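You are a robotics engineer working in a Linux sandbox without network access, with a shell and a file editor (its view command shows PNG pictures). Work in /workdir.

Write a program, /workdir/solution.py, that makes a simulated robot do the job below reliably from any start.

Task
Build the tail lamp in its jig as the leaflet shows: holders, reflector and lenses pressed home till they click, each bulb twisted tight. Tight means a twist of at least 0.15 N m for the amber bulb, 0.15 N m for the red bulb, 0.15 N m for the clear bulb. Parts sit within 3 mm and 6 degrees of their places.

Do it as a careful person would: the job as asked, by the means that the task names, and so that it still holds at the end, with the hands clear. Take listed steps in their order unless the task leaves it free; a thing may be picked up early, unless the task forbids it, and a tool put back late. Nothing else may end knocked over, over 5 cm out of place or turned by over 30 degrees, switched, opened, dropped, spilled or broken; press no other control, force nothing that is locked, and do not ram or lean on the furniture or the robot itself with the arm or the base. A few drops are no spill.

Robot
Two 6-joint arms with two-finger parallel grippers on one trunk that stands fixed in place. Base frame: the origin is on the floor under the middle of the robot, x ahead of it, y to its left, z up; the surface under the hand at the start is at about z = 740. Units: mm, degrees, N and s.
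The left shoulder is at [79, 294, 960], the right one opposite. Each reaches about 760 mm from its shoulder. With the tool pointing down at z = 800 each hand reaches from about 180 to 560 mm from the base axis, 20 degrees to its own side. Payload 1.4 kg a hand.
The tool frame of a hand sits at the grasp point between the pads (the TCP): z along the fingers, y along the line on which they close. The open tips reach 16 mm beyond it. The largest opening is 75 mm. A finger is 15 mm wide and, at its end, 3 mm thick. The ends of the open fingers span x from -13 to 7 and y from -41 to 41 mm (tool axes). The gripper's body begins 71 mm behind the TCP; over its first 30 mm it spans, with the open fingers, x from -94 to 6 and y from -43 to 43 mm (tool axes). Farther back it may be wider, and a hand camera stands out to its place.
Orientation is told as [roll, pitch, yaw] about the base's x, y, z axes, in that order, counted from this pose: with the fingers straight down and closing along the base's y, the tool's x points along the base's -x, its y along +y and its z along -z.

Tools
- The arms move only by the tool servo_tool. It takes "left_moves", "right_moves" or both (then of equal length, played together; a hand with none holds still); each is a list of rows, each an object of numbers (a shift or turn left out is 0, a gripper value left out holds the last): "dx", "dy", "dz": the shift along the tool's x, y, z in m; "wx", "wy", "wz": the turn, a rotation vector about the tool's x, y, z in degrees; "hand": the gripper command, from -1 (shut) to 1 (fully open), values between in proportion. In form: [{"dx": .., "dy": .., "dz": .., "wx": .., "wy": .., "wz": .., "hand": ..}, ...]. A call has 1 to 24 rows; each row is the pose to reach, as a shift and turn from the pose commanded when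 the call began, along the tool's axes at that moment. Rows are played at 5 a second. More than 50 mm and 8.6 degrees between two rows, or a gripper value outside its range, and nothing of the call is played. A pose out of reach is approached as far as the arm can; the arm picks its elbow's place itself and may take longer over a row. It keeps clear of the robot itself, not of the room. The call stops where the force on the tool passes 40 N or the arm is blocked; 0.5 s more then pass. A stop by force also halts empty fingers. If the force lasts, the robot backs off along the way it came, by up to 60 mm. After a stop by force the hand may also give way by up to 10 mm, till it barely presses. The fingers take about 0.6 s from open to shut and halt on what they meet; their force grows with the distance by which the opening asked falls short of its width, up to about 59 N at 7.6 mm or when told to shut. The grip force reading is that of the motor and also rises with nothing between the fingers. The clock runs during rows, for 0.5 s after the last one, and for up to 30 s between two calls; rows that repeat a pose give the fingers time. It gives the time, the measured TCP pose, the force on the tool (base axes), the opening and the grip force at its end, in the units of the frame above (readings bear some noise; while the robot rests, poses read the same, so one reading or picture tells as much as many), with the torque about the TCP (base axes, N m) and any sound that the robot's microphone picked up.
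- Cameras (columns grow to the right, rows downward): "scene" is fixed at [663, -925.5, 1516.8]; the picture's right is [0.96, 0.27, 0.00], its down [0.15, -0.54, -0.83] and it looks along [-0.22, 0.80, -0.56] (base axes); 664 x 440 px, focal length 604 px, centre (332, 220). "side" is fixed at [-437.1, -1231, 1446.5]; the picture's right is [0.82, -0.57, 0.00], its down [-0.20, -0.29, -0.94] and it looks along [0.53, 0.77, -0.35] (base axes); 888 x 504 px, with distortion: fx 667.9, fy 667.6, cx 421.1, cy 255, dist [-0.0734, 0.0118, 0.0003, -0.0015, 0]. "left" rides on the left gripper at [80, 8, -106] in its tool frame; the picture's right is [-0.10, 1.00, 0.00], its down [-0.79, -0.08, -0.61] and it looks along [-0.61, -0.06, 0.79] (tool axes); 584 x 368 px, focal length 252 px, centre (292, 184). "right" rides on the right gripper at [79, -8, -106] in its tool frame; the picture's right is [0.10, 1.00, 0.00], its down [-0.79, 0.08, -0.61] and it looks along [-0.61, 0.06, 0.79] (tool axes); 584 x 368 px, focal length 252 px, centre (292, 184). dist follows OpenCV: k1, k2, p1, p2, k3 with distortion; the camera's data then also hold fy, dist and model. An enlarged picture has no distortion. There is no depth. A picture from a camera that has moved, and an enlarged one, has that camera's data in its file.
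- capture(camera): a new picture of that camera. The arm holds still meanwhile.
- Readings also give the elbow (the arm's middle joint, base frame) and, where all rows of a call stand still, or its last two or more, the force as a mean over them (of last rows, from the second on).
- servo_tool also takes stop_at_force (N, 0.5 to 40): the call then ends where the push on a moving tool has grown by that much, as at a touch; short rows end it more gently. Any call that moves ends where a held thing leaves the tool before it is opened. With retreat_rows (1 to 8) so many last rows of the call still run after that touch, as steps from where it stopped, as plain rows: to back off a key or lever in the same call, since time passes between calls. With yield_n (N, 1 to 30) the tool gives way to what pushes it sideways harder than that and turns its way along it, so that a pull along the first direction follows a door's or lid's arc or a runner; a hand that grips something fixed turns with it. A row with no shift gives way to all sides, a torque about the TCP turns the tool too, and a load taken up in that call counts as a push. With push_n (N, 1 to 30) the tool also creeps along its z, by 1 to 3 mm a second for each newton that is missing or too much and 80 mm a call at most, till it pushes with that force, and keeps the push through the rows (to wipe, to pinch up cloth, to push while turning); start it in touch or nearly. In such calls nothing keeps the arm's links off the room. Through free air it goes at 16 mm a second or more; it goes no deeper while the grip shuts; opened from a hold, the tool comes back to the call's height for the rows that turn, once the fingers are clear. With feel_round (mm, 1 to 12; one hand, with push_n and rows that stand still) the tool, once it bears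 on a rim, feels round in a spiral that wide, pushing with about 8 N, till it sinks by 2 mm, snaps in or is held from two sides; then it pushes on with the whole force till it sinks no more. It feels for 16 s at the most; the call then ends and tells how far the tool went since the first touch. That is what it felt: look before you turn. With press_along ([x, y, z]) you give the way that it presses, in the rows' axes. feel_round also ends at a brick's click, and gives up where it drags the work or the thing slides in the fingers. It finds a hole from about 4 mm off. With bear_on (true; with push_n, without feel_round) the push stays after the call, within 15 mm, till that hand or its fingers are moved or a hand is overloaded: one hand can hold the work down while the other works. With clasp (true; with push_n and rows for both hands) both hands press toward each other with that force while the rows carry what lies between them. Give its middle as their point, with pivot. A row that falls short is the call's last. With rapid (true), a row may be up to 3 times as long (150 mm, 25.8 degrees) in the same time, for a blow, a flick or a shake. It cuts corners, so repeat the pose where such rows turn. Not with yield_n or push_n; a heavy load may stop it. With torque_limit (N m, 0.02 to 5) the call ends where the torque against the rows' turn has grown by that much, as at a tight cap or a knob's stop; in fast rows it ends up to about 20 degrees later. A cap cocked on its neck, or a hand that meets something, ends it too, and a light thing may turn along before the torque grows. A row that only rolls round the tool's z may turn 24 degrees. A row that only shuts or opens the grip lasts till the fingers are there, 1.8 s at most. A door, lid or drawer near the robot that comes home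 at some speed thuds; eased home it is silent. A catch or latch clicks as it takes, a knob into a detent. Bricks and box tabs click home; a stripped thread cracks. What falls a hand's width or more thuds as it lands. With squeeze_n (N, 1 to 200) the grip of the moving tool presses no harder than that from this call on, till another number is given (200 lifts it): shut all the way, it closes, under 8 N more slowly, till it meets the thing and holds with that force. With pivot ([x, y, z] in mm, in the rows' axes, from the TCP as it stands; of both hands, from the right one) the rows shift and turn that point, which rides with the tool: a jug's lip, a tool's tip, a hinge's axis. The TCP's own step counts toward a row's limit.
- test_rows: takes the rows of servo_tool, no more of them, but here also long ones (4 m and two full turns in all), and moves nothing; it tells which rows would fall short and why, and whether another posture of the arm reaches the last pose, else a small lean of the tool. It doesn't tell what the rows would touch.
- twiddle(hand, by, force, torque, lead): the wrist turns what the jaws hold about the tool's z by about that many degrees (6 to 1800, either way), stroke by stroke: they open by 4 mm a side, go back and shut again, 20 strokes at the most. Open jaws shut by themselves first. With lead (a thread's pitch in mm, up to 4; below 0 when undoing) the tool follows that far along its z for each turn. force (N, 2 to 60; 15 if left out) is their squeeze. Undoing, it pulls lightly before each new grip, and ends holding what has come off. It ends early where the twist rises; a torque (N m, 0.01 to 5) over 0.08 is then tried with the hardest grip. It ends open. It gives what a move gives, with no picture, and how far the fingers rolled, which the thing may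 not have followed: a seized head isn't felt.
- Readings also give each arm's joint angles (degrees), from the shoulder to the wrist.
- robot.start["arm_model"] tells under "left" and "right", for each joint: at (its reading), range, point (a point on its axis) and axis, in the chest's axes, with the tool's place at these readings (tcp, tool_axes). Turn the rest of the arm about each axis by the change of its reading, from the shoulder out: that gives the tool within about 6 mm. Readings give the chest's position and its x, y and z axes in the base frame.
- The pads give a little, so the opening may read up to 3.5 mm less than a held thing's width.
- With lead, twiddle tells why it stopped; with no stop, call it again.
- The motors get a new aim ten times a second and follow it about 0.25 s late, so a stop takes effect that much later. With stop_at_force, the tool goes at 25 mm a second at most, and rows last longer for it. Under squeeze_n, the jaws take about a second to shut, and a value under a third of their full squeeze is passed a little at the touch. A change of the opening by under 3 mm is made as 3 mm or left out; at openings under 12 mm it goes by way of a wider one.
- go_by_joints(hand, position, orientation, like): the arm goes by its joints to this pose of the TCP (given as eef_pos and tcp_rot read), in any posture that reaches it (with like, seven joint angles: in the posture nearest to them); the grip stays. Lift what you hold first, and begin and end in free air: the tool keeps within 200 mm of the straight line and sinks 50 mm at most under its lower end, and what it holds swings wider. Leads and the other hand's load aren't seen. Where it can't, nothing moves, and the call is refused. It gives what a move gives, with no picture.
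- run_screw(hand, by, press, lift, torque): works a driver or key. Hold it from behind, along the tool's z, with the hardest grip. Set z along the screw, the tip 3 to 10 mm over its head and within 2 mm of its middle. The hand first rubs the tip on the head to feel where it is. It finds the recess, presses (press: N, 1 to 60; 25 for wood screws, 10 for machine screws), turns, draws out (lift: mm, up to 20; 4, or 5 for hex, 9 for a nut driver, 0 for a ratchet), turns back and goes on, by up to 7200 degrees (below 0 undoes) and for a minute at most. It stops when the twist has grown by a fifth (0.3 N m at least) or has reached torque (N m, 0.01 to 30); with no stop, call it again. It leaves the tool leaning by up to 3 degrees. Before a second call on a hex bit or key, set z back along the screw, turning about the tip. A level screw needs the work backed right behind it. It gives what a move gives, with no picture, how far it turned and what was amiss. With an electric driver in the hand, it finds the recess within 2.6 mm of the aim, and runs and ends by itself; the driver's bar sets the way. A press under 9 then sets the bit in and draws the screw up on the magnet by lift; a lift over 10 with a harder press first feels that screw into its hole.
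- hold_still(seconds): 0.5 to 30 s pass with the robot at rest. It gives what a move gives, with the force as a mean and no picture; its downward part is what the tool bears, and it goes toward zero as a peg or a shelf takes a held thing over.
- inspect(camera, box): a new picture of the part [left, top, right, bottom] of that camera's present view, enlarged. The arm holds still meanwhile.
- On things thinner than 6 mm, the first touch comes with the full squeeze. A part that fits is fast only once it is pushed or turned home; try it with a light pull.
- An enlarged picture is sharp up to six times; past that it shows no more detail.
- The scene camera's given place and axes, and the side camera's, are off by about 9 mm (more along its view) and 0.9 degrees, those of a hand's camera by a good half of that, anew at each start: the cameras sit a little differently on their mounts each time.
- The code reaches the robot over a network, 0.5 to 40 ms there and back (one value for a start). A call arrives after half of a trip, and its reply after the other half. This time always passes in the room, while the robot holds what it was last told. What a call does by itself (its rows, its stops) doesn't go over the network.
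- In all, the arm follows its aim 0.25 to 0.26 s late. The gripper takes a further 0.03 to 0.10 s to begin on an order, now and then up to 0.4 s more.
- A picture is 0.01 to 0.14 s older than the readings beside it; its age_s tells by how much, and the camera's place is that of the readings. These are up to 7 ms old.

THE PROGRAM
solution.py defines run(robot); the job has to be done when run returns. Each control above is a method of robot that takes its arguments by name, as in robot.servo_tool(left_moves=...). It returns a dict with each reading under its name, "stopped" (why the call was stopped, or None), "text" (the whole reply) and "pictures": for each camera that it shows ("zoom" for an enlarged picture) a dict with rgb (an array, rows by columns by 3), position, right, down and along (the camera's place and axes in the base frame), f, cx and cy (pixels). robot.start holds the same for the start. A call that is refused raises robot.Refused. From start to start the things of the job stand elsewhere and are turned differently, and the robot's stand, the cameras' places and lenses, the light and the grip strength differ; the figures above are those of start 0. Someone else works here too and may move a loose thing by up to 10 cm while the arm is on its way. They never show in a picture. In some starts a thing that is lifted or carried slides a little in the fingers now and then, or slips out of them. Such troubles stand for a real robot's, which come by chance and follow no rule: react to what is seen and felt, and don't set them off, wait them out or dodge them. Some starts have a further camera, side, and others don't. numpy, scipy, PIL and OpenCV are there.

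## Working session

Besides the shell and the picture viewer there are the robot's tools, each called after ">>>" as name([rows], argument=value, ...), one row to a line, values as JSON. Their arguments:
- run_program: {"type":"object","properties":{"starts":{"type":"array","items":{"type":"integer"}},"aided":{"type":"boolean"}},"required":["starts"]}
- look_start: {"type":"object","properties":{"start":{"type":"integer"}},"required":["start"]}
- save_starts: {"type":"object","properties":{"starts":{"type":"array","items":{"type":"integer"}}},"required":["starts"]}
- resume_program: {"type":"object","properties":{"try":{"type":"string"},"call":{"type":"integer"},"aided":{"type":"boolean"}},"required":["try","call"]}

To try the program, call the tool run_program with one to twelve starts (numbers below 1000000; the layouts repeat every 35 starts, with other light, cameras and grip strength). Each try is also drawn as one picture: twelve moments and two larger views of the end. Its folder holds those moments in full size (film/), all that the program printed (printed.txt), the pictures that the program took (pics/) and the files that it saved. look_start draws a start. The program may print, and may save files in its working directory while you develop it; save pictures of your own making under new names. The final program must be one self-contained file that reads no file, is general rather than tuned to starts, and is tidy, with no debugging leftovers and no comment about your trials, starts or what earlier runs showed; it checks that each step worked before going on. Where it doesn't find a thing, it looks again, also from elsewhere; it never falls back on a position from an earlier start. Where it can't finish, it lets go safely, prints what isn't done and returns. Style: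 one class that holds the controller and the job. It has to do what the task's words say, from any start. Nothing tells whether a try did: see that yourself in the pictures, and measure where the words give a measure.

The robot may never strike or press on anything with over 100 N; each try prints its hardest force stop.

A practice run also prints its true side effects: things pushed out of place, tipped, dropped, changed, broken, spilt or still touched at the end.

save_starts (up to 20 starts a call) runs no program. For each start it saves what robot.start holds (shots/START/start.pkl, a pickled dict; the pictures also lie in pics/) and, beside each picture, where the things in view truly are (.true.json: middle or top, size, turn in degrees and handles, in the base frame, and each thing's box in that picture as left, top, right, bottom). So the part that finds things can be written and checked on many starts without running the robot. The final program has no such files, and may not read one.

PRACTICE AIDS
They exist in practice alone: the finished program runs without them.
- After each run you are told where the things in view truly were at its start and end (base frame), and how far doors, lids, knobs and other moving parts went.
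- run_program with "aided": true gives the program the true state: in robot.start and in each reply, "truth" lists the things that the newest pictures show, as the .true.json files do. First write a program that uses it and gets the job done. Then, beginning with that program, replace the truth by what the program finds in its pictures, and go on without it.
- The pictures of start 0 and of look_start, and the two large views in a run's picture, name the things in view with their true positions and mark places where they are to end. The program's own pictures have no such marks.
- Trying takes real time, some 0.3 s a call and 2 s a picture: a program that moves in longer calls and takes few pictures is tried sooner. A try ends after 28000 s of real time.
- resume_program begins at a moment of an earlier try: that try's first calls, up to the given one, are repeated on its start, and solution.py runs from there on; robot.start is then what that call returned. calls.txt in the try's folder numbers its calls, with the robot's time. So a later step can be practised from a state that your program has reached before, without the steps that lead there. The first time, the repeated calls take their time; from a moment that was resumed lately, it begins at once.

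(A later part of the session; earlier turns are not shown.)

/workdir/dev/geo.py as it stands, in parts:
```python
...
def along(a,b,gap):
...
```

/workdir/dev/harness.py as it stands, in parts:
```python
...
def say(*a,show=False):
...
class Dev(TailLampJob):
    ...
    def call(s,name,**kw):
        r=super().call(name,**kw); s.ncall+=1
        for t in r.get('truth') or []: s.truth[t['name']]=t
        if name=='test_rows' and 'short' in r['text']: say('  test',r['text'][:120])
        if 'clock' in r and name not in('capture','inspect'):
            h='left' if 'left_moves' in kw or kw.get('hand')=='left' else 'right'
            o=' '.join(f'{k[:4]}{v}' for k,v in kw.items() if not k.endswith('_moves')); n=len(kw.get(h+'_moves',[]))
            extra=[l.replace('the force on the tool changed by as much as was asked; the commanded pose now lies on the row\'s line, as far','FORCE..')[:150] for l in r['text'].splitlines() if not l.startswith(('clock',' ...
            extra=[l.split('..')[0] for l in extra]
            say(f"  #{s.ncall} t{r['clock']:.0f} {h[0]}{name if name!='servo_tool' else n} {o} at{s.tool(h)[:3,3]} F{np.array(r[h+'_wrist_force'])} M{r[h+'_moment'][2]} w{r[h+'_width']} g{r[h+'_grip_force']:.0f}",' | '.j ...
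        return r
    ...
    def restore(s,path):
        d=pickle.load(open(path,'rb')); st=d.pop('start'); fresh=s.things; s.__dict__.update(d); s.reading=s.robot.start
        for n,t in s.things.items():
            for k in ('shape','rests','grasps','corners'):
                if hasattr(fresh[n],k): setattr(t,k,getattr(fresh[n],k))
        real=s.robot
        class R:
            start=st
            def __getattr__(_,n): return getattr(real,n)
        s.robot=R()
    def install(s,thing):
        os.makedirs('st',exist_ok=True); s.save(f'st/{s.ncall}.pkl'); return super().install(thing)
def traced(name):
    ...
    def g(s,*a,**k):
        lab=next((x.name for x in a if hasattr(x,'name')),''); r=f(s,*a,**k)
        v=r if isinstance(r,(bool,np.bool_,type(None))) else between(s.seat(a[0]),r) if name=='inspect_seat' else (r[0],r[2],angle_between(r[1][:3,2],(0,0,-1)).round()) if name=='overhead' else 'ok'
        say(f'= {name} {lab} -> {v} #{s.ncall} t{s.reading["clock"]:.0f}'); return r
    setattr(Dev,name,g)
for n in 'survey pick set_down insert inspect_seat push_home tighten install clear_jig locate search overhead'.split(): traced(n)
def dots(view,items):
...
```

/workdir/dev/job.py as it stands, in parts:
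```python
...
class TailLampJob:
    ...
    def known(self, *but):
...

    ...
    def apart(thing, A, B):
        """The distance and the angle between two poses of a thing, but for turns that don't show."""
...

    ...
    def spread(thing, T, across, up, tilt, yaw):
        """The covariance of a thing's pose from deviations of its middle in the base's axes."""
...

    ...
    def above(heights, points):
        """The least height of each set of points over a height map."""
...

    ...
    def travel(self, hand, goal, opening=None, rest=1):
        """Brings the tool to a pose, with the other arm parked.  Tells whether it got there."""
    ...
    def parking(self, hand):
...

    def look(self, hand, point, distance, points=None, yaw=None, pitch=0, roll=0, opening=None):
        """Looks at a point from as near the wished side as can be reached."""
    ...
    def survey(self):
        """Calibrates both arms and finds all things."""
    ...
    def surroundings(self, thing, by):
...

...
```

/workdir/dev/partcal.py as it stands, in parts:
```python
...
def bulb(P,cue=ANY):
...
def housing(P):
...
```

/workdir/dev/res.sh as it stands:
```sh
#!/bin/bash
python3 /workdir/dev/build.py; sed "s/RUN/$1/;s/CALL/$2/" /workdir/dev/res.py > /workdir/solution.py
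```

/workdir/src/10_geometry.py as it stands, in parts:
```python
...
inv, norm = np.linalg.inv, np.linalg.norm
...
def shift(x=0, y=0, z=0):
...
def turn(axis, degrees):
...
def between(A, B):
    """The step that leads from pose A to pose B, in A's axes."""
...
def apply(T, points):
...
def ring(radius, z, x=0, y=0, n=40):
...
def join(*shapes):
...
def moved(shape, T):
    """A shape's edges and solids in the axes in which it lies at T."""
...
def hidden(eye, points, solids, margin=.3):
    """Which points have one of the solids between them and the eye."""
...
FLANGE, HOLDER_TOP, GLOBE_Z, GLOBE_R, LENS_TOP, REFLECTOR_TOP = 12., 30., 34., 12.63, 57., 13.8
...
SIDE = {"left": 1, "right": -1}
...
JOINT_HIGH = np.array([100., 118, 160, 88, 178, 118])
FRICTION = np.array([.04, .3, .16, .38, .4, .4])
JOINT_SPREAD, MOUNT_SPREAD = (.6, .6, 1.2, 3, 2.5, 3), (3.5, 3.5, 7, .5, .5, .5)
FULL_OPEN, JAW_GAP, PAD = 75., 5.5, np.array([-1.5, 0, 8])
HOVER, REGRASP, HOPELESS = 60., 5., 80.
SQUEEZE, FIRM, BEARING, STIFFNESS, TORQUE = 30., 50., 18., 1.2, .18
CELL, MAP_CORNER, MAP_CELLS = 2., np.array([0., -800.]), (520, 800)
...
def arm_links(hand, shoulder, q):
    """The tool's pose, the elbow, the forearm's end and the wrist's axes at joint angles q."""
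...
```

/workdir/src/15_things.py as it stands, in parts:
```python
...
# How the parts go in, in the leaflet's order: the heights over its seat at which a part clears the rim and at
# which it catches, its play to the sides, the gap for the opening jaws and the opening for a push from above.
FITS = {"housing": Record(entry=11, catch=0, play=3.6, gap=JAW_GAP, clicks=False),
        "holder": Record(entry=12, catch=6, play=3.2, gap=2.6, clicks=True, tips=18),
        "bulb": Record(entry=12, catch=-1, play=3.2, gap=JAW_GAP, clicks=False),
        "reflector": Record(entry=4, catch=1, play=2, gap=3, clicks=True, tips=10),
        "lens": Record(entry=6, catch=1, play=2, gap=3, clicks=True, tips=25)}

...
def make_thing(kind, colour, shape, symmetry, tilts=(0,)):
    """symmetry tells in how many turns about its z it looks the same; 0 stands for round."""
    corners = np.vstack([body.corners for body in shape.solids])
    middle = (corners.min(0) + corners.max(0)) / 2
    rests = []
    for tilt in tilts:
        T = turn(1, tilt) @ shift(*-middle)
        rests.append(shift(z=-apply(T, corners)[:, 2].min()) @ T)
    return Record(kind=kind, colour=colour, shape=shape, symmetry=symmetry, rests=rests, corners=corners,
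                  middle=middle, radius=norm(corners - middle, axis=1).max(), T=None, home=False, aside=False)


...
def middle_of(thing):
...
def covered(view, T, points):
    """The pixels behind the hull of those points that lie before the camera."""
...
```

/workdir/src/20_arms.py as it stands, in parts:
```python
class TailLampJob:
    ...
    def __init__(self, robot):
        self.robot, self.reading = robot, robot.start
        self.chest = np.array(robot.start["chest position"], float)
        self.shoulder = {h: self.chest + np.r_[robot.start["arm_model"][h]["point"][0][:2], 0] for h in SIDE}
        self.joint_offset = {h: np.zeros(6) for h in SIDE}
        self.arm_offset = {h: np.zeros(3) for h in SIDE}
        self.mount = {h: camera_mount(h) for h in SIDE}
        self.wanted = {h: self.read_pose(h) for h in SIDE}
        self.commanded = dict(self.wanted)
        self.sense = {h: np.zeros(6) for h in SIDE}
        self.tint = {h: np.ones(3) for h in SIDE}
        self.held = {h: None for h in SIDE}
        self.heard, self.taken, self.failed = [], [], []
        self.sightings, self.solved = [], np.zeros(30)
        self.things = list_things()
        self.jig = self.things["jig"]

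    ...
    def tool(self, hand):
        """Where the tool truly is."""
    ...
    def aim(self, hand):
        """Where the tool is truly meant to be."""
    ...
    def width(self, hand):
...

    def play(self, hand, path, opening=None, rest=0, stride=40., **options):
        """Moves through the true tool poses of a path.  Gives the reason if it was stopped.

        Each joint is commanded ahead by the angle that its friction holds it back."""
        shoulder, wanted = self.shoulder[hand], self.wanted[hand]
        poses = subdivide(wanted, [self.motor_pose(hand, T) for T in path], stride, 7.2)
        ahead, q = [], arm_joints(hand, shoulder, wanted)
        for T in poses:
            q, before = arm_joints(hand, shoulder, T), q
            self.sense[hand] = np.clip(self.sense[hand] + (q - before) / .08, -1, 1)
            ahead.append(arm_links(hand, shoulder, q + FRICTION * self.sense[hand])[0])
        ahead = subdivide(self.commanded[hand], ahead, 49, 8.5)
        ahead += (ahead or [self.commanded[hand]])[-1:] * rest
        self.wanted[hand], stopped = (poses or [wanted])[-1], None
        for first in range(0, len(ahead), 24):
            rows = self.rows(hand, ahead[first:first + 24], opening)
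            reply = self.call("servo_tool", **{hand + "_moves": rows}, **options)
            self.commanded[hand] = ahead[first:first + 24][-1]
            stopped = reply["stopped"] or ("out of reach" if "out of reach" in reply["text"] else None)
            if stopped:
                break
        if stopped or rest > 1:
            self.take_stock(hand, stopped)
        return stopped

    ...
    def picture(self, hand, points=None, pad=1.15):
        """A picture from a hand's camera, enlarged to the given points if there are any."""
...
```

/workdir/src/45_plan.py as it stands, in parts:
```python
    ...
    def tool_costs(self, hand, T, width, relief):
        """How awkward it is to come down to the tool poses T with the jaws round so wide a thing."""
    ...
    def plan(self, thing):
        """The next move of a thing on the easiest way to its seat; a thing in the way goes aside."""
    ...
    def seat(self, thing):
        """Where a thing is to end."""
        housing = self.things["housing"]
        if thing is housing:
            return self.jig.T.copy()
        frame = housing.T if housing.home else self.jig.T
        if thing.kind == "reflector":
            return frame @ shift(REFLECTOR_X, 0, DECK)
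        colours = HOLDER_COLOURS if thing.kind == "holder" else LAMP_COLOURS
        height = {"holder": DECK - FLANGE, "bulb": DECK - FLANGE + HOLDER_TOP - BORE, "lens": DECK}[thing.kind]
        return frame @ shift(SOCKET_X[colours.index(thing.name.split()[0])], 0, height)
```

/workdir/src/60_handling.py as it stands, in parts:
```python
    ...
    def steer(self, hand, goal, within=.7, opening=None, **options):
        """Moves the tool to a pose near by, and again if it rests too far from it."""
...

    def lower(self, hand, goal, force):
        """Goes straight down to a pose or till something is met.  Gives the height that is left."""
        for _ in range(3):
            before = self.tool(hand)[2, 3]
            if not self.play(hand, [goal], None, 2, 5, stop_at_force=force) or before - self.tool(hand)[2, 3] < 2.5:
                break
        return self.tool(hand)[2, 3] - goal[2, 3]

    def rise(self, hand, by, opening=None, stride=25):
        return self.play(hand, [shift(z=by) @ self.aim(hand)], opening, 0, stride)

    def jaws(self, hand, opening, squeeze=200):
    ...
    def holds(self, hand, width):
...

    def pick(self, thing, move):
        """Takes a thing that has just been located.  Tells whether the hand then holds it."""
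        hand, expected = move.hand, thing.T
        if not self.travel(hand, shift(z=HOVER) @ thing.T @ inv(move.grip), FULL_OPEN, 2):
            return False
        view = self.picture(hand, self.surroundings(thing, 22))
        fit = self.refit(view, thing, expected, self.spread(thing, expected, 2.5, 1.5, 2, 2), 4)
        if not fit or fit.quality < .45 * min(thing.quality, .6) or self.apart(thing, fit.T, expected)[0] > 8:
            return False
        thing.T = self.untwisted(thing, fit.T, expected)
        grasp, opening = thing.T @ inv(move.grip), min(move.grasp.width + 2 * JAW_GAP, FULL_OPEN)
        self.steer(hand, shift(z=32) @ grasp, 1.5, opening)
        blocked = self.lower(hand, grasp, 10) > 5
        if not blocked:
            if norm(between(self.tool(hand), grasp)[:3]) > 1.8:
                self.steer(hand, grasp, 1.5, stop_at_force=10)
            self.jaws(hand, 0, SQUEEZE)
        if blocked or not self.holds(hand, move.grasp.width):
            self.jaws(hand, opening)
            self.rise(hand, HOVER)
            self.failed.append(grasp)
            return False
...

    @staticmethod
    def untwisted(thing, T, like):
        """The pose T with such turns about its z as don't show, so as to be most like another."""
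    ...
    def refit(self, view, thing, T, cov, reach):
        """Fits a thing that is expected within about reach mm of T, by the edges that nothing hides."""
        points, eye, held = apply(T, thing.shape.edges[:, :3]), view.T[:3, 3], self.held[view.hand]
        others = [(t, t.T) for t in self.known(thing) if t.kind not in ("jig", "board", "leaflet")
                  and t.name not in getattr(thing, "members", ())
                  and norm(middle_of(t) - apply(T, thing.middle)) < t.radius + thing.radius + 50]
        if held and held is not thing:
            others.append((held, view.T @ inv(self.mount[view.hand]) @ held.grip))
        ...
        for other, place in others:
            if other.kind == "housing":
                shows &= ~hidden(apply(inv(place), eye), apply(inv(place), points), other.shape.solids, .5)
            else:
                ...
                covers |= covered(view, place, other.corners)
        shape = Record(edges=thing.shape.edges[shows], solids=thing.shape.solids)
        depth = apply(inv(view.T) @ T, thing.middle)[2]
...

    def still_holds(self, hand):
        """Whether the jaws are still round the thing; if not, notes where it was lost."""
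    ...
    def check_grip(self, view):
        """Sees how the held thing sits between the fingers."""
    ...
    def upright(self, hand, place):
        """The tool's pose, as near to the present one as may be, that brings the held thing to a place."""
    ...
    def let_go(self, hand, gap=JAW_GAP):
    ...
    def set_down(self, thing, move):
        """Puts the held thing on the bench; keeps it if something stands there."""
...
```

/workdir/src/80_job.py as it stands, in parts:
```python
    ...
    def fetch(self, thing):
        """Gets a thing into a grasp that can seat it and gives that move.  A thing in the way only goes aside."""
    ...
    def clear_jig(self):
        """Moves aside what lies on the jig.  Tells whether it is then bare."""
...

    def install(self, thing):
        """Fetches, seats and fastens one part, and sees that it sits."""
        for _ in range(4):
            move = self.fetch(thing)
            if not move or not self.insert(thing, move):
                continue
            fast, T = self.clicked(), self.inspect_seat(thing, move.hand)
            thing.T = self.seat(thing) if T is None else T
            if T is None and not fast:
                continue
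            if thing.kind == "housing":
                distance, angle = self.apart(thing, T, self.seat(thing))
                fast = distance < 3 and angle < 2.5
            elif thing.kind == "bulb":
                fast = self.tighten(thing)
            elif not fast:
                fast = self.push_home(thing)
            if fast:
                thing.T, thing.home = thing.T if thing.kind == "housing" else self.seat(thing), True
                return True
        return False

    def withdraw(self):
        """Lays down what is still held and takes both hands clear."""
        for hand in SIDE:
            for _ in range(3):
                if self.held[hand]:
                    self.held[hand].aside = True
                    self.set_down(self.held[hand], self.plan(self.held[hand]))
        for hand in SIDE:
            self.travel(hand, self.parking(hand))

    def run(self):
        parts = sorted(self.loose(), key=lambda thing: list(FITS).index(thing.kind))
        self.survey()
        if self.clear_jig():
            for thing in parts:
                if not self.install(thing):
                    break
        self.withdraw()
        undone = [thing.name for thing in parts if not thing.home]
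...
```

```bash
cd /workdir && python3 - <<'EOF'
p='src/10_geometry.py'; s=open(p).read()
s=s.replace("FRICTION = np.array([.04, .3, .16, .38, .4, .4])","FRICTION = np.array([.04, .3, .16, .38, .4, .4])\nSTIFFNESS, FLEX = np.array([6.5, 6.5, 6.5, .35, .33, .3]), .14")
s=s.replace("SQUEEZE, FIRM, BEARING, STIFFNESS, TORQUE = 30., 50., 18., 1.2, .18","SQUEEZE, FIRM, BEARING, TORQUE = 30., 50., 18., .18")
open(p,'w').write(s)

p='src/20_arms.py'; s=open(p).read()
s=s.replace("def play(self, hand, path, opening=None, rest=0, stride=40., **options):","def play(self, hand, path, opening=None, rest=0, stride=40., load=0, **options):")
s=s.replace('''        Each joint is commanded ahead by the angle that its friction holds it back."""''','''        Each joint is commanded ahead by the angle that its friction holds it back, and by the angle
        that it gives when the pads bear straight down with the load."""''')
s=s.replace('''            ahead.append(arm_links(hand, shoulder, q + FRICTION * self.sense[hand])[0])
''','''            heights = (arm_links(hand, shoulder, q + np.eye(7, 6) / 100)[0] @ np.r_[PAD, 1])[:, 2]
            torques = load * np.degrees(heights[6] - heights[:6]) / 10
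            ahead.append(arm_links(hand, shoulder, q + FRICTION * self.sense[hand] + torques / STIFFNESS)[0])
''')
open(p,'w').write(s)

p='src/60_handling.py'; s=open(p).read()
a=s.index("    def lower("); b=s.index("    def rise(")
s=s[:a]+'''    def lower(self, hand, goal, force=10):
        """Goes straight down to a pose, or till something is met twice.  Gives the height that is left."""
        heights = []
        while len(heights) < 4 and self.play(hand, [goal], None, 2, 5, stop_at_force=force):
            heights.append(self.tool(hand)[2, 3])
            if len(heights) > 1 and heights[-2] - heights[-1] < 2.5:
                break
        return self.tool(hand)[2, 3] - goal[2, 3]

'''+s[b:]
a=s.index("    def pick("); b=s.index("    @staticmethod\n    def untwisted")
s=s[:a]+'''    def take(self, thing, move, squeeze):
        """Comes down on a thing from right over it and grips it.  Tells whether the hand then holds it."""
        hand, grasp = move.hand, thing.T @ inv(move.grip)
        opening = min(move.grasp.width + 2 * JAW_GAP, FULL_OPEN)
        self.steer(hand, shift(z=30) @ grasp, 1.5, opening)
        blocked = self.lower(hand, grasp) > 5
        if not blocked:
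            if norm(between(self.tool(hand), grasp)[:3]) > 1.8:
                self.steer(hand, grasp, 1.5, stop_at_force=10)
            self.jaws(hand, 0, squeeze)
        if blocked or not self.holds(hand, move.grasp.width):
            self.jaws(hand, opening)
            self.rise(hand, HOVER)
            self.failed.append(grasp)
            return False
        thing.grip = inv(self.tool(hand)) @ thing.T
        thing.grip = shift(y=-apply(thing.grip, move.grasp.point)[1]) @ thing.grip
        thing.width, thing.grasp, self.held[hand] = self.width(hand), move.grasp, thing
        return True

    def pick(self, thing, move):
        """Picks up a thing that has just been located, if it is still there."""
        hand, expected = move.hand, thing.T
        if not self.travel(hand, shift(z=HOVER) @ thing.T @ inv(move.grip), FULL_OPEN, 2):
            return False
        view = self.picture(hand, self.surroundings(thing, 22))
        fit = self.refit(view, thing, expected, self.spread(thing, expected, 2.5, 1.5, 2, 2), 4)
        if not fit or fit.quality < .45 * min(thing.quality, .6) or self.apart(thing, fit.T, expected)[0] > 8:
            return False
        thing.T = self.untwisted(thing, fit.T, expected)
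        if not self.take(thing, move, SQUEEZE):
            return False
        self.rise(hand, HOVER)
        return self.still_holds(hand)

'''+s[b:]
a=s.index("        others = [(t, t.T) for t in self.known(thing) if t.kind not in"); b=s.index("        if held and held is not thing:")
s=s[:a]+'''        others = [(t, t.T) for t in self.known(thing, *getattr(thing, "members", ()))
                  if t.kind not in ("jig", "board", "leaflet")
                  and norm(middle_of(t) - apply(T, thing.middle)) < t.radius + thing.radius + 50]
'''+s[b:]
a=s.index('            if other.kind == "housing":\n                shows'); b=s.index("        shape = Record(edges=thing.shape.edges[shows]")
s=s[:a]+'''            bears = other.kind == "housing" and other is not held
            shows &= ~hidden(apply(inv(place), eye), apply(inv(place), points), other.shape.solids, .4 if bears else -1.5)
            if not bears:
                covers |= covered(view, place, other.corners)
'''+s[b:]
open(p,'w').write(s)
p='src/15_things.py'; s=open(p).read()
s=s.replace(", tips=18","").replace(", tips=10","").replace(", tips=25","").replace("its play to the sides, the gap for the opening jaws and the opening for a push from above.","its play to the sides, and the gap that the jaws have room to open by.")
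s=s.replace("T=None, home=False, aside=False)","T=None, home=False, aside=False,\n                  tries=0)")
open(p,'w').write(s)
EOF
cat > src/70_seating.py <<'EOF'

    # ------------------------------------------------------------ seating the parts

    def lamp_shift(self, view):
        """By what motion the jig and the lamp in it lie off their known place in a view, if they show."""
        lamp = self.jig
        if self.housing.home:
            shape = join(lamp.shape, moved(self.housing.shape, inv(lamp.T) @ self.housing.T))
            lamp = Record(**{**vars(lamp), "shape": shape, "members": [self.housing]})
        fit = self.refit(view, lamp, lamp.T, self.spread(lamp, lamp.T, 1.8, 1.2, .4, .5), 3)
        return fit.T @ inv(lamp.T) if fit and fit.found > .42 else None

    def line_up(self, thing, hand, height):
        """The tool's pose that seats the held thing, as seen from so high over its seat."""
        seat = self.seat(thing)
        points = np.vstack([apply(shift(z=z) @ seat, thing.corners) for z in (0, height)])
        view = self.picture(hand, points, 2.2)
        self.check_grip(view)
        off = self.lamp_shift(view)
        if off is None:
            off = self.lamp_shift(self.picture(hand))
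        return None if off is None else self.upright(hand, off @ seat)

    def clicked(self):
        return any("snap" in line or "click" in line for line in self.heard)

    def bear(self, hand, T, load):
        """Bears down with a load at the height that the tool has got to, or eases off there."""
        height = self.tool(hand)[2, 3] + FLEX * (self.reading[hand + "_wrist_force"][2] - load)
        return self.play(hand, [shift(z=height - T[2, 3]) @ T], None, 1, load=load)

    def press(self, hand):
        """Presses the held thing straight down, harder and harder, till it clicks."""
        start = self.aim(hand)
        self.jaws(hand, 0, FIRM)
        for load in (8, 14, 19, 23, 27, 31, 34, 34):
            if self.clicked() or self.bear(hand, start, load):
                break
        self.bear(hand, start, 2)

    def insert(self, thing, move):
        """Brings the held thing into its seat, presses it if it has to click, and lets go of it there."""
        hand, fit = move.hand, FITS[thing.kind]
        if not self.travel(hand, shift(z=fit.entry + 30) @ move.release, rest=2) or not self.still_holds(hand):
            return False
        goal = self.line_up(thing, hand, fit.entry + 30)
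        self.heard.clear()
        for x, y, _ in np.vstack([np.zeros((2, 3)), ring(1.2 * fit.play, 0, n=6)[[0, 3, 1, 4, 2, 5]]]):
            if goal is None or self.steer(hand, shift(z=fit.entry + 6) @ goal, 2) or not self.still_holds(hand):
                break
            goal = self.line_up(thing, hand, fit.entry + 6)
            if goal is None:
                break
            self.steer(hand, shift(x, y, fit.entry + 2) @ goal, fit.play / 2.4)
            left = self.lower(hand, shift(x, y, fit.catch - 5) @ goal) + fit.catch - 5
            if fit.clicks and left < fit.entry + 3:
                self.press(hand)
            if self.still_holds(hand) and (self.clicked() or left < (fit.entry + fit.catch) / 2):
                self.let_go(hand, fit.gap)
                return True
        self.rise(hand, HOVER - 15)
        return False

    def sight_seated(self, view, thing, expected):
        """Where a view shows a thing that is expected in or on its seat, if it does."""
        off = self.lamp_shift(view)
        fit = off is not None and self.refit(view, thing, off @ expected, self.spread(thing, expected, 1.8, 2.5, 3, 2), 3.5)
        return self.untwisted(thing, inv(off) @ fit.T, expected) if fit and fit.found > .5 else None

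    def check_housing(self, hand):
        """Looks at the housing, from other sides if need be, and notes whether it sits in the jig."""
        housing, housing.home = self.housing, False
        for yaw in (None, -60 * SIDE[hand], 40 * SIDE[hand]):
            view = self.look(hand, self.jig.T[:3, 3], 240, apply(self.jig.T, self.jig.corners), yaw, opening=FULL_OPEN)
            T = self.sight_seated(view, housing, self.jig.T)
            if T is not None and np.less(self.apart(housing, T, self.jig.T), (3, 2.5)).all():
                housing.T, housing.home = T, True
                break
        return housing.home

    def overhead(self, thing, longest=0):
        """The easiest grasp from above of a seated thing, and how far it can turn clockwise from there."""
        relief, moves = self.relief(thing), []
        for hand in SIDE:
            for grasp in (grasp for grasp in thing.grasps if abs(grasp.lean) <= 36):
                poses = grasp.poses[::-1]
                cost = worst = self.tool_costs(hand, thing.T @ poses, grasp.width, relief) + abs(grasp.lean) / 12
                for k in range(longest // 15 + 1):
                    worst = np.maximum(worst, np.roll(cost, -k))
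                    if k >= 2 or not longest:
                        moves.append(Record(hand=hand, grasp=grasp, grip=inv(poses[worst.argmin()]), stroke=15 * k,
                                            cost=worst.min() + longest / (15 * k or 1)))
        return min(moves, key=lambda move: move.cost)

    def take_seated(self, thing, move):
        """Grips a thing that stands in its seat."""
        if not self.travel(move.hand, shift(z=40) @ thing.T @ inv(move.grip), min(move.grasp.width + 30, FULL_OPEN), 2):
            return False
        T = self.sight_seated(self.picture(move.hand, self.surroundings(thing, 30)), thing, thing.T)
        if T is not None:
            thing.T = T
        return T is not None and self.take(thing, move, FIRM)

    def press_again(self, thing):
        """Sets a thing straight that stands in its seat, and presses it home from above."""
        move = self.overhead(thing)
        if self.take_seated(thing, move):
            goal = self.upright(move.hand, self.seat(thing))
            self.play(move.hand, [shift(z=self.tool(move.hand)[2, 3] - goal[2, 3]) @ goal], None, 1)
            self.press(move.hand)
            self.let_go(move.hand, FITS[thing.kind].gap)
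        return self.clicked()

    def tighten(self, bulb):
        """Twists a bulb that stands in its holder till the torque stops the hand.

        The hand bears on it meanwhile, which keeps the holder from turning along."""
        turned, stopped = 0, ""
        while turned < 500 and "torque" not in stopped:
            move = self.overhead(bulb, 165)
            if not self.take_seated(bulb, move):
                return False
            hand, start = move.hand, self.tool(move.hand)
            self.bear(hand, start, BEARING / 2)
            self.bear(hand, start, BEARING)
            axis = shift(*apply(start @ bulb.grip, (0, 0, GLOBE_Z)))
            path = axis @ turn(2, -np.arange(5, move.stroke + 1, 5)) @ inv(axis) @ self.aim(hand)
            stopped = self.play(hand, path, None, 1, load=BEARING, torque_limit=TORQUE) or ""
            self.bear(hand, self.tool(hand), 2)
            standing = bulb.T
            self.let_go(hand)
            bulb.T, turned = standing, turned + move.stroke
        return "torque" in stopped
EOF
python3 - <<'EOF'
p='/workdir/src/80_job.py'; s=open(p).read()
a=s.index("    def install(")
s=s[:a]+'''    def install(self, thing):
        """Fetches, seats and fastens one part, and sees that it sits."""
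        move = (thing is not self.housing or self.clear_jig()) and self.fetch(thing)
        if not move or not self.insert(thing, move):
            return False
        if thing is self.housing:
            return self.check_housing(move.hand)
        if not (self.tighten(thing) if thing.kind == "bulb" else self.clicked() or self.press_again(thing)):
            return False
        seat = self.seat(thing)
        self.housing.shape = join(self.housing.shape, moved(thing.shape, inv(self.housing.T) @ seat))
        thing.T, thing.home = None, True
        self.check_housing(move.hand)
        return True

    def lay_down(self):
        """Puts what is still held on the bench."""
        for hand in SIDE:
            for _ in range(3):
                if self.held[hand]:
                    self.held[hand].aside = True
                    self.set_down(self.held[hand], self.plan(self.held[hand]))

    def build(self, parts):
        """Installs the parts in their order; a part that fails is tried anew a few times."""
        while not all(thing.home for thing in parts):
            thing = next(thing for thing in parts if not thing.home)
            thing.tries += 1
            if thing.tries > 5:
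                return
            if not self.install(thing):
                self.lay_down()
                if self.housing.home:
                    self.check_housing("left" if self.jig.T[1, 3] > 0 else "right")

    def run(self):
        parts = sorted((t for t in self.things.values() if t.kind in FITS), key=lambda t: list(FITS).index(t.kind))
        self.survey()
        self.build(parts)
        for hand in SIDE:
            self.travel(hand, self.parking(hand))
        undone = [thing.name for thing in parts if not thing.home]
        print("Not done: " + ", ".join(undone) if undone else "The tail lamp is built.")
'''
open(p,'w').write(s)
p='/workdir/src/20_arms.py'; s=open(p).read()
s=s.replace('self.jig = self.things["jig"]','self.jig, self.housing = self.things["jig"], self.things["housing"]')
open(p,'w').write(s)
p='/workdir/src/45_plan.py'; s=open(p).read()
s=s.replace('''        housing = self.things["housing"]
        if thing is housing:''','''        if thing is self.housing:''').replace("frame = housing.T if housing.home else self.jig.T","frame = self.housing.T if self.housing.home else self.jig.T")
open(p,'w').write(s)
p='/workdir/dev/harness.py'; s=open(p).read()
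a=s.index("        v=r if isinstance"); b=s.index("        say(f'= {name}")
s=s[:a]+'''        v=r if isinstance(r,(bool,np.bool_,type(None))) else between(s.seat(a[1]),r) if name=='sight_seated' else (r.hand,r.grasp.lean,r.stroke,round(r.cost,1)) if name=='overhead' else 'ok'
'''+s[b:]
s=s.replace("'survey pick set_down insert inspect_seat push_home tighten install clear_jig locate search overhead'","'survey pick set_down insert sight_seated check_housing press_again tighten install clear_jig locate search overhead'")
s=s.replace("            for k in ('shape','rests','grasps','corners'):","            t.tries=0\n            for k in ('rests','grasps')+(() if n=='housing' else ('shape','corners')):")
s=s.replace("        real=s.robot\n","        s.housing=s.things['housing']\n        for t in s.things.values():\n            if t.home and t.T is not None and t is not s.housing: s.housing.shape=join(s.housing.shape,moved(t.shape,inv(s.housing.T)@t.T)); t.T=None\n        real=s.robot\n")
s=s.replace("o=' '.join(","o=' '.join(",1)
open(p,'w').write(s)
EOF
dev/res.sh 020_start0 118
```

```text
(no output)
```

>>> resume_program(try="020_start0", call=118, aided=true)

```text
start 0: the program ran to its end; ended at 1038 s after 747 calls; force stops 4, the hardest at 43 N; side effects: none; picture: runs/025_start0/film.png
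truly, at the start (base frame, mm): tail lamp housing middle [278.0, 122.0, 752.0], turned 90.0 degrees; green bulb holder middle [217.0, 132.0, 755.0], turned 96.0 degrees; blue bulb holder middle [359.0, 9.0, 756.0], turned 94.0 degrees; yellow bulb holder middle [436.0, 128.0, 763.0], turned -170.0 degrees; amber bulb middle [259.0, -201.0, 751.0], turned 123.0 degrees; red bulb middle [419.0, 75.0, 759.0], turned 36.0 degrees; clear bulb middle [482.0, -176.0, 761.0], turned -83.0 degrees; red reflector middle [598.0, -161.0, 747.0], turned -116.0 degrees; amber lens middle [361.0, 349.0, 768.0], turned -20.0 degrees; red lens middle [552.0, 135.0, 768.0], turned 80.0 degrees; clear lens middle [543.0, 332.0, 768.0], turned -153.0 degrees; bulb board middle [406.0, -224.0, 751.0], turned -89.0 degrees; tail lamp leaflet middle [730.0, 116.0, 873.0], turned -97.0 degrees; orange lead middle [277.0, -455.0, 743.0]; white lead middle [366.0, -455.0, 743.0]; green lead middle [454.0, -455.0, 743.0]
truly, at the end (base frame, mm): tail lamp housing middle [449.0, 101.0, 760.0], turned -90.0 degrees; green bulb holder middle [449.0, 187.0, 769.0], turned 38.0 degrees; blue bulb holder middle [449.0, 125.0, 769.0], turned -163.0 degrees; yellow bulb holder middle [449.0, 63.0, 769.0], turned 82.0 degrees; amber bulb middle [449.0, 187.0, 792.0], turned 125.0 degrees; red bulb middle [449.0, 125.0, 792.0], turned 80.0 degrees; clear bulb middle [449.0, 63.0, 792.0], turned 62.0 degrees; red reflector middle [449.0, 7.0, 773.0], turned -90.0 degrees; amber lens middle [449.0, 187.0, 795.0], turned 0.0 degrees; red lens middle [10.0, 195.0, 74.0], turned -14.0 degrees; clear lens middle [543.0, 332.0, 768.0], turned -153.0 degrees; orange lead middle [277.0, -455.0, 743.0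]; white lead middle [366.0, -455.0, 743.0]; bulb board middle [406.0, -224.0, 751.0], turned -89.0 degrees; orange plug middle [256.0, -553.0, 747.0], turned -180.0 degrees; orange plug middle [298.0, -553.0, 747.0], turned -180.0 degrees
Not done: red lens, clear lens
```

```bash
cd /workdir && grep -E '^=|^ plan|heard|stopped in.*(torque|passed|blocked|40)' runs/025_start0/log.txt | cut -c1-210 | head -120
```

```text
 plan blue holder right lean42 cost6.9 final=True to[442.8 125.6 787.7]
= locate blue holder -> True #123 t207
 plan blue holder right lean42 cost7.1 final=True to[442.8 125.6 787.7]
= pick blue holder -> True #130 t218
  #141 t232 r2  at[443.1 123.3 782.7] F[-4.7 -2.  15.3] M0.05 w24.4 g46 heard: snap
= insert blue holder -> True #144 t235
= sight_seated housing -> [ 0.4  0.4  0.9 -0.7  0.2  0.2] #148 t242
= check_housing  -> True #148 t242
= install blue holder -> True #148 t242
 plan yellow holder left lean-6 cost0.1 final=True to[446.3  62.8 789.7]
= locate yellow holder -> True #153 t251
 plan yellow holder left lean-6 cost0.1 final=True to[446.3  62.8 789.7]
= pick yellow holder -> True #160 t260
= insert yellow holder -> True #181 t280
= overhead yellow holder -> ('left', -6, 0, np.float64(1.0)) #181 t280
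= sight_seated yellow holder -> None #184 t284
= press_again yellow holder -> False #184 t284
= install yellow holder -> False #184 t284
= sight_seated housing -> None #187 t289
= sight_seated housing -> None #190 t291
= sight_seated housing -> [ 2.8  0.3  1.6 -1.2 -1.  -0.5] #193 t295
= check_housing  -> False #193 t295
 plan yellow holder left lean-6 cost5.5 final=False to[308.4  -5.9 775.6]
= locate yellow holder -> True #196 t300
 plan yellow holder left lean-6 cost5.0 final=False to[308.4  -5.9 775.6]
= pick yellow holder -> True #203 t312
= set_down yellow holder -> None #212 t327
= clear_jig  -> True #212 t327
 plan housing left lean0 cost0.2 final=True to[447.3 102.3 766.5]
= locate housing -> True #215 t331
 plan housing left lean0 cost0.4 final=True to[447.3 102.3 766.5]
= pick housing -> True #222 t342
= insert housing -> True #232 t351
= sight_seated housing -> [-0.6 -0.1  0.8  0.1 -0.2  0.2] #235 t354
= check_housing  -> True #235 t354
= install housing -> True #235 t354
 plan yellow holder left lean0 cost0.0 final=True to[447.5  65.  789.3]
= locate yellow holder -> True #238 t357
 plan yellow holder left lean0 cost0.0 final=True to[447.5  65.  789.3]
= pick yellow holder -> True #246 t366
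  #256 t376 l2  at[446.2  61.6 787. ] F[ 1.3 -2.1 18. ] M0.02 w24.4 g46 heard: snap
= insert yellow holder -> True #259 t379
= sight_seated housing -> [-0.2  0.4  0.9  0.4 -0.2  0.1] #262 t382
= check_housing  -> True #262 t382
= install yellow holder -> True #262 t382
 plan amber bulb right lean84 cost9.6 final=False to[319.3 -69.3 760.6]
= locate amber bulb -> True #267 t387
 plan amber bulb right lean84 cost8.8 final=False to[319.3 -69.3 760.6]
= pick amber bulb -> True #274 t397
= set_down amber bulb -> None #282 t410
 plan amber bulb left lean42 cost3.9 final=True to[443.8 184.2 812.9]
= locate amber bulb -> True #287 t418
 plan amber bulb left lean42 cost3.9 final=True to[443.8 184.2 812.9]
= pick amber bulb -> True #295 t429
= insert amber bulb -> True #315 t453
= overhead amber bulb -> ('left', 0, 165, np.float64(1.8)) #315 t453
= tighten amber bulb -> False #323 t453
= install amber bulb -> False #323 t453
= sight_seated housing -> [-0.4  0.6  0.9  0.3 -0.3 -0. ] #327 t460
= check_housing  -> True #327 t460
 plan amber bulb left lean0 cost0.1 final=True to[446.2 188.6 813.7]
 plan amber bulb left lean-96 cost75.6 final=False to[306.6 214.8 759.9]
= locate amber bulb -> True #333 t465
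 plan amber bulb left lean-54 cost49.2 final=True to[440.9 191.2 809.2]
= pick amber bulb -> False #336 t470
 plan amber bulb left lean-54 cost49.2 final=True to[440.9 191.2 809.2]
= locate amber bulb -> True #339 t474
 plan amber bulb left lean-96 cost59.8 final=False to[306.6 214.8 759.9]
= pick amber bulb -> False #342 t478
 plan amber bulb left lean-96 cost59.8 final=False to[306.6 214.8 759.9]
= locate amber bulb -> True #345 t482
 plan amber bulb left lean-96 cost59.2 final=False to[306.6 214.8 759.9]
= pick amber bulb -> False #348 t486
 plan amber bulb left lean-96 cost59.2 final=False to[306.6 214.8 759.9]
= locate amber bulb -> True #351 t490
 plan amber bulb left lean-90 cost53.8 final=False to[306.2 214.1 760.2]
  #359 t500 l9 stop10 at[520.  150.9 801.4] F[-3.2  3.1 13.6] M0.01 w36.0 g0 stops so far: 1, the hardest at 43 N | stopped in row 3 (left hand): the force on the tool passed its limit at 43 N (the readings are
= pick amber bulb -> False #362 t503
 plan amber bulb left lean-96 cost52.8 final=False to[306.6 214.8 759.9]
= locate amber bulb -> True #365 t506
 plan amber bulb left lean-96 cost53.3 final=False to[306.6 214.8 759.9]
= pick amber bulb -> True #376 t521
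= set_down amber bulb -> None #384 t534
 plan amber bulb left lean-54 cost18.9 final=True to[440.9 191.2 809.2]
= locate amber bulb -> True #387 t539
 plan amber bulb left lean-54 cost4.2 final=True to[440.9 191.2 809.2]
= pick amber bulb -> True #394 t549
= insert amber bulb -> True #408 t567
= overhead amber bulb -> ('left', 0, 120, np.float64(1.5)) #408 t567
= sight_seated amber bulb -> [-1.7 -4.4  0.8 -3.6  6.6 60.2] #411 t572
  #417 t584 l24 torq0.18 at[448.5 190.1 808.6] F[-1.8  0.7  0.7] M-0.1 w23.9 g47 stops so far: 1, the hardest at 43 N | stopped in row 20 (left hand): the torque grew by the amount asked; the commanded pose is 
= tighten amber bulb -> True #420 t587
= sight_seated housing -> [-0.4  0.8  0.7  0.5 -0.2  0. ] #423 t590
= check_housing  -> True #423 t590
= install amber bulb -> True #423 t590
 plan red bulb left lean-54 cost4.2 final=True to[440.4 127.3 809.3]
= locate red bulb -> True #426 t594
 plan red bulb left lean-54 cost9.2 final=True to[440.4 127.3 809.3]
= pick red bulb -> True #433 t604
= insert red bulb -> True #444 t621
= overhead red bulb -> ('left', 0, 165, np.float64(1.3)) #444 t621
= sight_seated red bulb -> [  3.6  -5.    0.9 -10.5   1.1  74.7] #447 t626
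  #453 t638 l24 torq0.18 at[443.9 124.5 810.1] F[-2.6  2.3  0.5] M-0.08 w23.9 g47 stops so far: 1, the hardest at 43 N | stopped in row 20 (left hand): the torque grew by the amount asked; the commanded pose is
= tighten red bulb -> True #456 t641
= sight_seated housing -> [-0.3  0.4  0.5  1.4 -0.3  0.3] #459 t643
= check_housing  -> True #459 t643
= install red bulb -> True #459 t643
 plan clear bulb right lean-42 cost16.9 final=True to[440.2  63.3 810.8]
= locate clear bulb -> True #464 t650
 plan clear bulb right lean-48 cost5.5 final=True to[439.9  65.1 810.1]
= pick clear bulb -> True #471 t661
= insert clear bulb -> True #482 t676
= overhead clear bulb -> ('left', -6, 165, np.float64(1.8)) #482 t676
= sight_seated clear bulb -> [ 5.2  0.   1.2 -3.  -5.8 75.4] #487 t684
  #493 t697 l24 torq0.18 at[444.9  62.3 814.4] F[ 3.7 -0.4  5.9] M-0.17 w23.7 g46 stops so far: 1, the hardest at 43 N | stopped in row 21 (left hand): the torque grew by the amount asked; the commanded pose is
= tighten clear bulb -> True #496 t699
= sight_seated housing -> [-1.7  0.5 -0.4  1.4  1.2  0.4] #501 t707
= check_housing  -> True #501 t707
= install clear bulb -> True #501 t707
 plan reflector right lean-36 cost16.4 final=True to[448.1   1.7 784.6]
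```

```bash
cd /workdir && L=runs/025_start0/log.txt; sed -n '/^= pick yellow holder -> True #160/,/^= check_housing  -> False #193/p' $L | sed 's/stops so far[^|]*|//' | cut -c1-160
```

```text
= pick yellow holder -> True #160 t260
  #162 t263 l13  at[445.2  64.7 829.4] F[1.1 0.3 0.6] M0.0 w24.5 g28 
 refit yellow holder q0.66 found0.72 col0.92 n247 d[-0.8 -0.3 -1.4] rot[-0.2 -1.1  0. ] #163 true[449.0, 66.0, 808.0] tilt2 mine[446.1  64.3 808. ]
 refit jig q0.60 found0.86 col0.70 n1156 d[-0.3 -2.6 -0.1] rot[ 0.1 -0.5 -0. ] #163 
  #164 t265 l4  at[447.   60.1 810.4] F[0.  0.3 0.6] M0.0 w24.5 g28 
 refit yellow holder q0.83 found0.92 col0.90 n248 d[-0.2  0.1  0.5] rot[ 0.8  1.  -0.1] #165 true[452.0, 63.0, 789.0] tilt0 mine[448.2  59.7 789.6]
 refit jig q0.24 found0.38 col0.64 n925 d[-1.7 -0.7  0. ] rot[-0.3 -0.4 -0.1] #165 
 refit jig q0.31 found0.46 col0.67 n1556 d[-2.1 -1.6  1.1] rot[-0.2 -0.9 -0.1] #166 
  #167 t266 l3  at[445.1  61.5 806.4] F[-2.4  1.8  1.1] M0.0 w24.5 g27 
  #168 t268 l5 stop10 at[446.9  60.9 799.7] F[-1.1  0.  -0.4] M0.04 w24.5 g28 stopped in row 4 (left hand): FORCE
  #169 t269 l4 stop10 at[448.1  60.  798.3] F[0.3 0.  1. ] M-0.02 w24.4 g28 stopped in row 4 (left hand): FORCE
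  #170 t270 l1 sque50.0 at[447.7  59.5 798.1] F[-0.6  0.5  0.3] M-0.04 w24.2 g47 
  #171 t271 l2  at[449.3  60.  793.5] F[-0.4  0.9  7.7] M0.01 w24.1 g45 
  #172 t272 l2  at[448.9  60.7 791.7] F[ 0.4  0.1 19.3] M0.02 w24.1 g45 
  #173 t272 l2  at[449.1  60.8 790.7] F[ 0.   0.5 24.1] M0.05 w24.1 g46 
  #174 t273 l2  at[447.5  61.7 789.2] F[-0.5  0.8 27.3] M0.03 w24.1 g45 
  #175 t274 l2  at[446.5  62.2 786.5] F[ 0.   0.5 29.1] M0.01 w23.9 g45 
  #176 t275 l2  at[445.2  63.3 783.3] F[ 0.7 -0.9 34.5] M0.06 w23.9 g44 
  #177 t276 l2  at[445.6  63.3 781.3] F[-0.7  0.1 36.8] M0.06 w23.9 g45 
  #178 t277 l2  at[445.6  63.5 780.8] F[ 0.7  0.1 37.4] M0.04 w23.9 g45 
  #179 t278 l2  at[449.4  59.8 791.6] F[-0.4  0.3  9.9] M0.03 w23.9 g45 
  #180 t279 l1 sque200 at[447.9  59.7 789.3] F[ 2.4 -1.2  6.7] M0.0 w30.2 g56 
  #181 t280 l2  at[450.2  58.7 828.7] F[-0.1 -0.2 -0.7] M0.05 w30.2 g56 
= insert yellow holder -> True #181 t280
= overhead yellow holder -> ('left', -6, 0, np.float64(1.0)) #181 t280
  #183 t284 l18  at[448.6  62.6 827.3] F[ 1.1 -1.1  0. ] M0.03 w55.3 g0 
 refit jig q0.14 found0.32 col0.44 n538 d[-0.2  0.   1.1] rot[ 0.1 -0.2 -0.4] #184 
= sight_seated yellow holder -> None #184 t284
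= press_again yellow holder -> False #184 t284
= install yellow holder -> False #184 t284
  #186 t289 l16  at[438.7 113.2 865.6] F[ 1.4 -0.5 -0.1] M0.04 w75.0 g0 
 refit jig q0.19 found0.91 col0.21 n466 d[0.2 0.4 0.3] rot[-0.1 -0.1  0.1] #187 
 refit housing q0.29 found0.41 col0.70 n1393 d[-0.4 -1.1  2.7] rot[ 0.3 -0.8 -0.1] #187 true[447.0, 95.0, 766.0] tilt3 mine[447.1 100.1 762.5]
= sight_seated housing -> None #187 t289
  #189 t291 l7  at[446.8 116.2 868.6] F[ 3.  -0.9 -0.1] M0.03 w75.0 g0 
 refit jig q0.15 found0.93 col0.16 n292 d[ 0.1 -2.1  0.8] rot[ 0.1 -0.5 -0.3] #190 
 refit housing q0.26 found0.37 col0.68 n1174 d[-1.  -0.8  3. ] rot[-1.1 -0.2 -0.4] #190 true[447.0, 95.0, 766.0] tilt3 mine[446.4  98.  763.3]
= sight_seated housing -> None #190 t291
  #192 t295 l17  at[430.9  97.1 866.1] F[ 0.4 -0.3  0. ] M-0.02 w75.0 g0 
 refit jig q0.24 found0.89 col0.27 n535 d[ 1.7 -0.   0.6] rot[ 0.  -0.1  0.1] #193 
 refit housing q0.46 found0.64 col0.71 n1236 d[ 0.5 -2.6  1.6] rot[-1.2 -1.  -0.5] #193 true[447.0, 95.0, 766.0] tilt3 mine[449.5  98.1 761.7]
= sight_seated housing -> [ 2.8  0.3  1.6 -1.2 -1.  -0.5] #193 t295
= check_housing  -> False #193 t295
```

```bash
cd /workdir && L=runs/025_start0/log.txt; sed -n '/^= pick amber bulb -> True #295/,/^= tighten amber bulb -> False/p' $L | sed 's/stops so far[^|]*|//' | cut -c1-170; sed -n '/^= pick red bulb -> True #433/,/^= tighten red bulb/p' $L | sed 's/stops so far[^|]*|//' | cut -c1-170
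```

```text
= pick amber bulb -> True #295 t429
  #297 t434 l22  at[443.6 183.8 852.9] F[0.4 0.3 0.4] M0.03 w23.9 g28 
 refit amber bulb q0.75 found1.00 col0.75 n44 d[0.9 3.2 1.9] rot[ 6.9 -9.5  2.4] #298 true[446.0, 185.0, 833.0] tilt12 mine[446.7 189.4 837.1]
 refit jig q0.47 found0.97 col0.49 n265 d[ 1.9 -1.3 -0.6] rot[ 0.2 -0.2 -0. ] #298 
  #299 t436 l4  at[446.7 184.9 831.6] F[ 2.2 -1.4 -0.8] M0.02 w23.9 g28 
 refit amber bulb q0.92 found1.00 col0.92 n40 d[-1.   0.3  0.2] rot[6.4 3.  2.9] #300 true[448.0, 183.0, 811.0] tilt21 mine[448.2 187.9 815.1]
 refit jig q0.48 found0.89 col0.54 n246 d[ 2.3 -1.4  0.2] rot[ 0.3 -0.4  0. ] #300 
  #301 t437 l3  at[445.9 187.  826.4] F[ 0.2 -1.  -1.3] M0.03 w23.9 g28 
  #302 t438 l3  at[445.6 185.1 825.7] F[ 0.8  0.3 -0.2] M-0.02 w23.9 g28 
  #303 t440 l7 stop10 at[452.8 190.1 817.1] F[-1.1  4.3  9.6] M0.01 w24.1 g29 
  #304 t442 l4  at[440.3 177.9 815.5] F[ 0.3  0.2 -0.7] M-0.01 w24.1 g28 
  #305 t443 l4  at[443.7 184.7 827.4] F[ 0.4  0.1 -2.1] M-0.01 w24.1 g28 
  #306 t444 l3  at[446.2 183.9 829.5] F[-0.7  1.1 -0.4] M0.02 w24.1 g28 
 refit amber bulb q0.51 found0.56 col0.91 n68 d[-5.8  5.1  9.5] rot[26.3 -6.1  7.7] #307 true[446.0, 180.0, 813.0] tilt49 mine[443.9 190.9 822.8]
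 refit jig q0.20 found0.39 col0.51 n283 d[ 1.1 -0.5 -0.4] rot[ 0.2 -0.3 -0.3] #307 
 refit jig q0.28 found0.57 col0.50 n483 d[ 1.2 -0.2 -0.1] rot[ 0.2 -0.2 -0.1] #308 
  #309 t446 l6  at[447.4 185.9 816.5] F[-0.5  0.2  0.2] M0.01 w24.1 g29 
  #310 t447 l3  at[449.2 183.5 819.9] F[ 0.8 -0.7 -1.1] M0.01 w24.1 g29 
  #311 t448 l3  at[448.8 182.4 816.7] F[-0.7  0.  -0.2] M-0.03 w24.1 g29 
  #312 t449 l3  at[447.4 184.7 817.2] F[ 0.6 -1.4 -1.4] M-0.08 w24.1 g28 
  #313 t451 l6 stop10 at[452.4 182.4 802.3] F[-2.1  1.3  4.2] M-0.01 w24.1 g29 
  #314 t452 l1 sque200 at[455.1 181.3 805.4] F[-2.5  0.8  2.3] M0.01 w35.8 g0 
  #315 t453 l2  at[454.6 182.  850. ] F[ 0.1 -0.4 -0.1] M0.01 w36.1 g0 
= insert amber bulb -> True #315 t453
= overhead amber bulb -> ('left', 0, 165, np.float64(1.8)) #315 t453
  test left hand would fall short: row 14 (row 14: joint 6 at its end (1 is at the shoulder); short by 22.0 mm and 156.0 degree
  test left hand would fall short: row 14 (row 14: joint 6 at its end (1 is at the shoulder); short by 49.0 mm and 156.0 degree
  test left hand would fall short: row 14 (row 14: joint 6 at its end (1 is at the shoulder); short by 29.0 mm and 155.0 degree
  test left hand would fall short: row 14 (row 14: joint 6 at its end (1 is at the shoulder); short by 36.0 mm and 155.0 degree
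  test left hand would fall short: row 14 (row 14: joint 6 at its end (1 is at the shoulder); short by 57.0 mm and 156.0 degree
  test left hand would fall short: row 14 (row 14: joint 6 at its end (1 is at the shoulder); short by 31.0 mm and 156.0 degree
  test left hand would fall short: row 14 (row 14: joint 6 at its end (1 is at the shoulder); short by 49.0 mm and 156.0 degree
  test left hand would fall short: row 14 (row 14: joint 6 at its end (1 is at the shoulder); short by 59.0 mm and 155.0 degree
= tighten amber bulb -> False #323 t453
= pick red bulb -> True #433 t604
  #435 t610 l24  at[462.4 264.1 881.4] F[ 2.7 -0.2  0.8] M0.03 w24.1 g27 stops so far: 1, the hardest at 43 N
  #436 t613 l14  at[439.7 127.3 850.7] F[-0.5  0.4  0.8] M0.02 w24.1 g27 stops so far: 1, the hardest at 43 N
 refit red bulb q0.58 found0.92 col0.63 n132 d[-0.8 -0.1 -0.6] rot[ 0.8  1.6 -1. ] #437 true[445.0, 127.0, 836.0] tilt2 mine[447.2 125.1 836.2]
 refit jig q0.28 found0.42 col0.67 n1247 d[-0.9 -0.2  2.3] rot[-0.2 -0.1  0.4] #437 
  #438 t615 l4  at[440.1 128.  830.8] F[ 0.  -0.9  1.3] M0.02 w24.1 g28 stops so far: 1, the hardest at 43 N
 refit red bulb q0.68 found0.95 col0.71 n131 d[-0.8  0.2 -0.1] rot[-0.  -2.1 -1.8] #439 true[446.0, 127.0, 817.0] tilt4 mine[447.5 126.1 816.5]
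 refit jig q0.42 found0.58 col0.73 n1410 d[ 2.  -2.   0.8] rot[-0.3 -0.5  0.8] #439 
  #440 t616 l3  at[445.9 125.7 826.9] F[-1.6 -0.4 -0.1] M0.0 w24.1 g28 stops so far: 1, the hardest at 43 N
  #441 t617 l3  at[443.1 125.1 824.6] F[-0.8  0.3 -0.2] M0.01 w24.1 g28 stops so far: 1, the hardest at 43 N
  #442 t619 l6 stop10 at[444.7 125.9 806.6] F[-4.1  0.2  6.4] M0.0 w24.1 g28 stops so far: 1, the hardest at 43 N
  #443 t620 l1 sque200 at[443.4 126.3 803.6] F[0.6 0.3 1.6] M0.02 w36.1 g0 stops so far: 1, the hardest at 43 N
  #444 t621 l2  at[447.9 124.1 853.6] F[-0.4 -0.4 -1.1] M-0.01 w36.1 g0 stops so far: 1, the hardest at 43 N
= insert red bulb -> True #444 t621
= overhead red bulb -> ('left', 0, 165, np.float64(1.3)) #444 t621
  #446 t626 l20  at[447.8 124.1 845. ] F[ 1.5 -0.4 -0.2] M-0.02 w55.2 g0 stops so far: 1, the hardest at 43 N
 refit jig q0.61 found0.80 col0.77 n1239 d[ 1.6 -0.3 -0.9] rot[-0.4  0.1  0.1] #447 
 refit red bulb q0.78 found0.98 col0.79 n98 d[-3.5 -0.2  6.8] rot[-6.3  6.7 -1.6] #447 true[450.0, 125.0, 793.0] tilt1 mine[447.8 123.5 795. ]
= sight_seated red bulb -> [  3.6  -5.    0.9 -10.5   1.1  74.7] #447 t626
  #448 t627 l4  at[448.5 124.5 844.3] F[-2.   0.7 -0.5] M0.0 w36.1 g0 stops so far: 1, the hardest at 43 N
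  #449 t630 l8 stop10 at[447.7 123.9 813.1] F[0.1 0.2 0.9] M0.0 w36.1 g0 stops so far: 1, the hardest at 43 N
  #450 t631 l1 sque50.0 at[447.6 123.8 811.4] F[ 3.1 -0.4  2. ] M-0.01 w23.9 g47 stops so far: 1, the hardest at 43 N
  #451 t632 l2  at[447.7 124.5 809.3] F[-1.6  0.1  9.8] M0.01 w23.9 g48 stops so far: 1, the hardest at 43 N
  #452 t633 l2  at[446.8 123.6 808. ] F[ 2.8  1.  20.5] M-0.02 w23.9 g46 stops so far: 1, the hardest at 43 N
  #453 t638 l24 torq0.18 at[443.9 124.5 810.1] F[-2.6  2.3  0.5] M-0.08 w23.9 g47  stopped in row 20 (left hand): the torque grew by the amount asked; the commanded pose 
  #454 t639 l2  at[444.3 124.3 809.7] F[ 0.6 -0.3  5.7] M-0.05 w23.9 g47 stops so far: 1, the hardest at 43 N
  #455 t640 l1 sque200 at[446.1 122.7 808.1] F[ 0.9 -0.8 -0.4] M0.0 w35.8 g0 stops so far: 1, the hardest at 43 N
  #456 t641 l2  at[446.8 122.8 851.3] F[ 0.7 -0.1 -1.1] M0.02 w35.8 g0 stops so far: 1, the hardest at 43 N
= tighten red bulb -> True #456 t641
```

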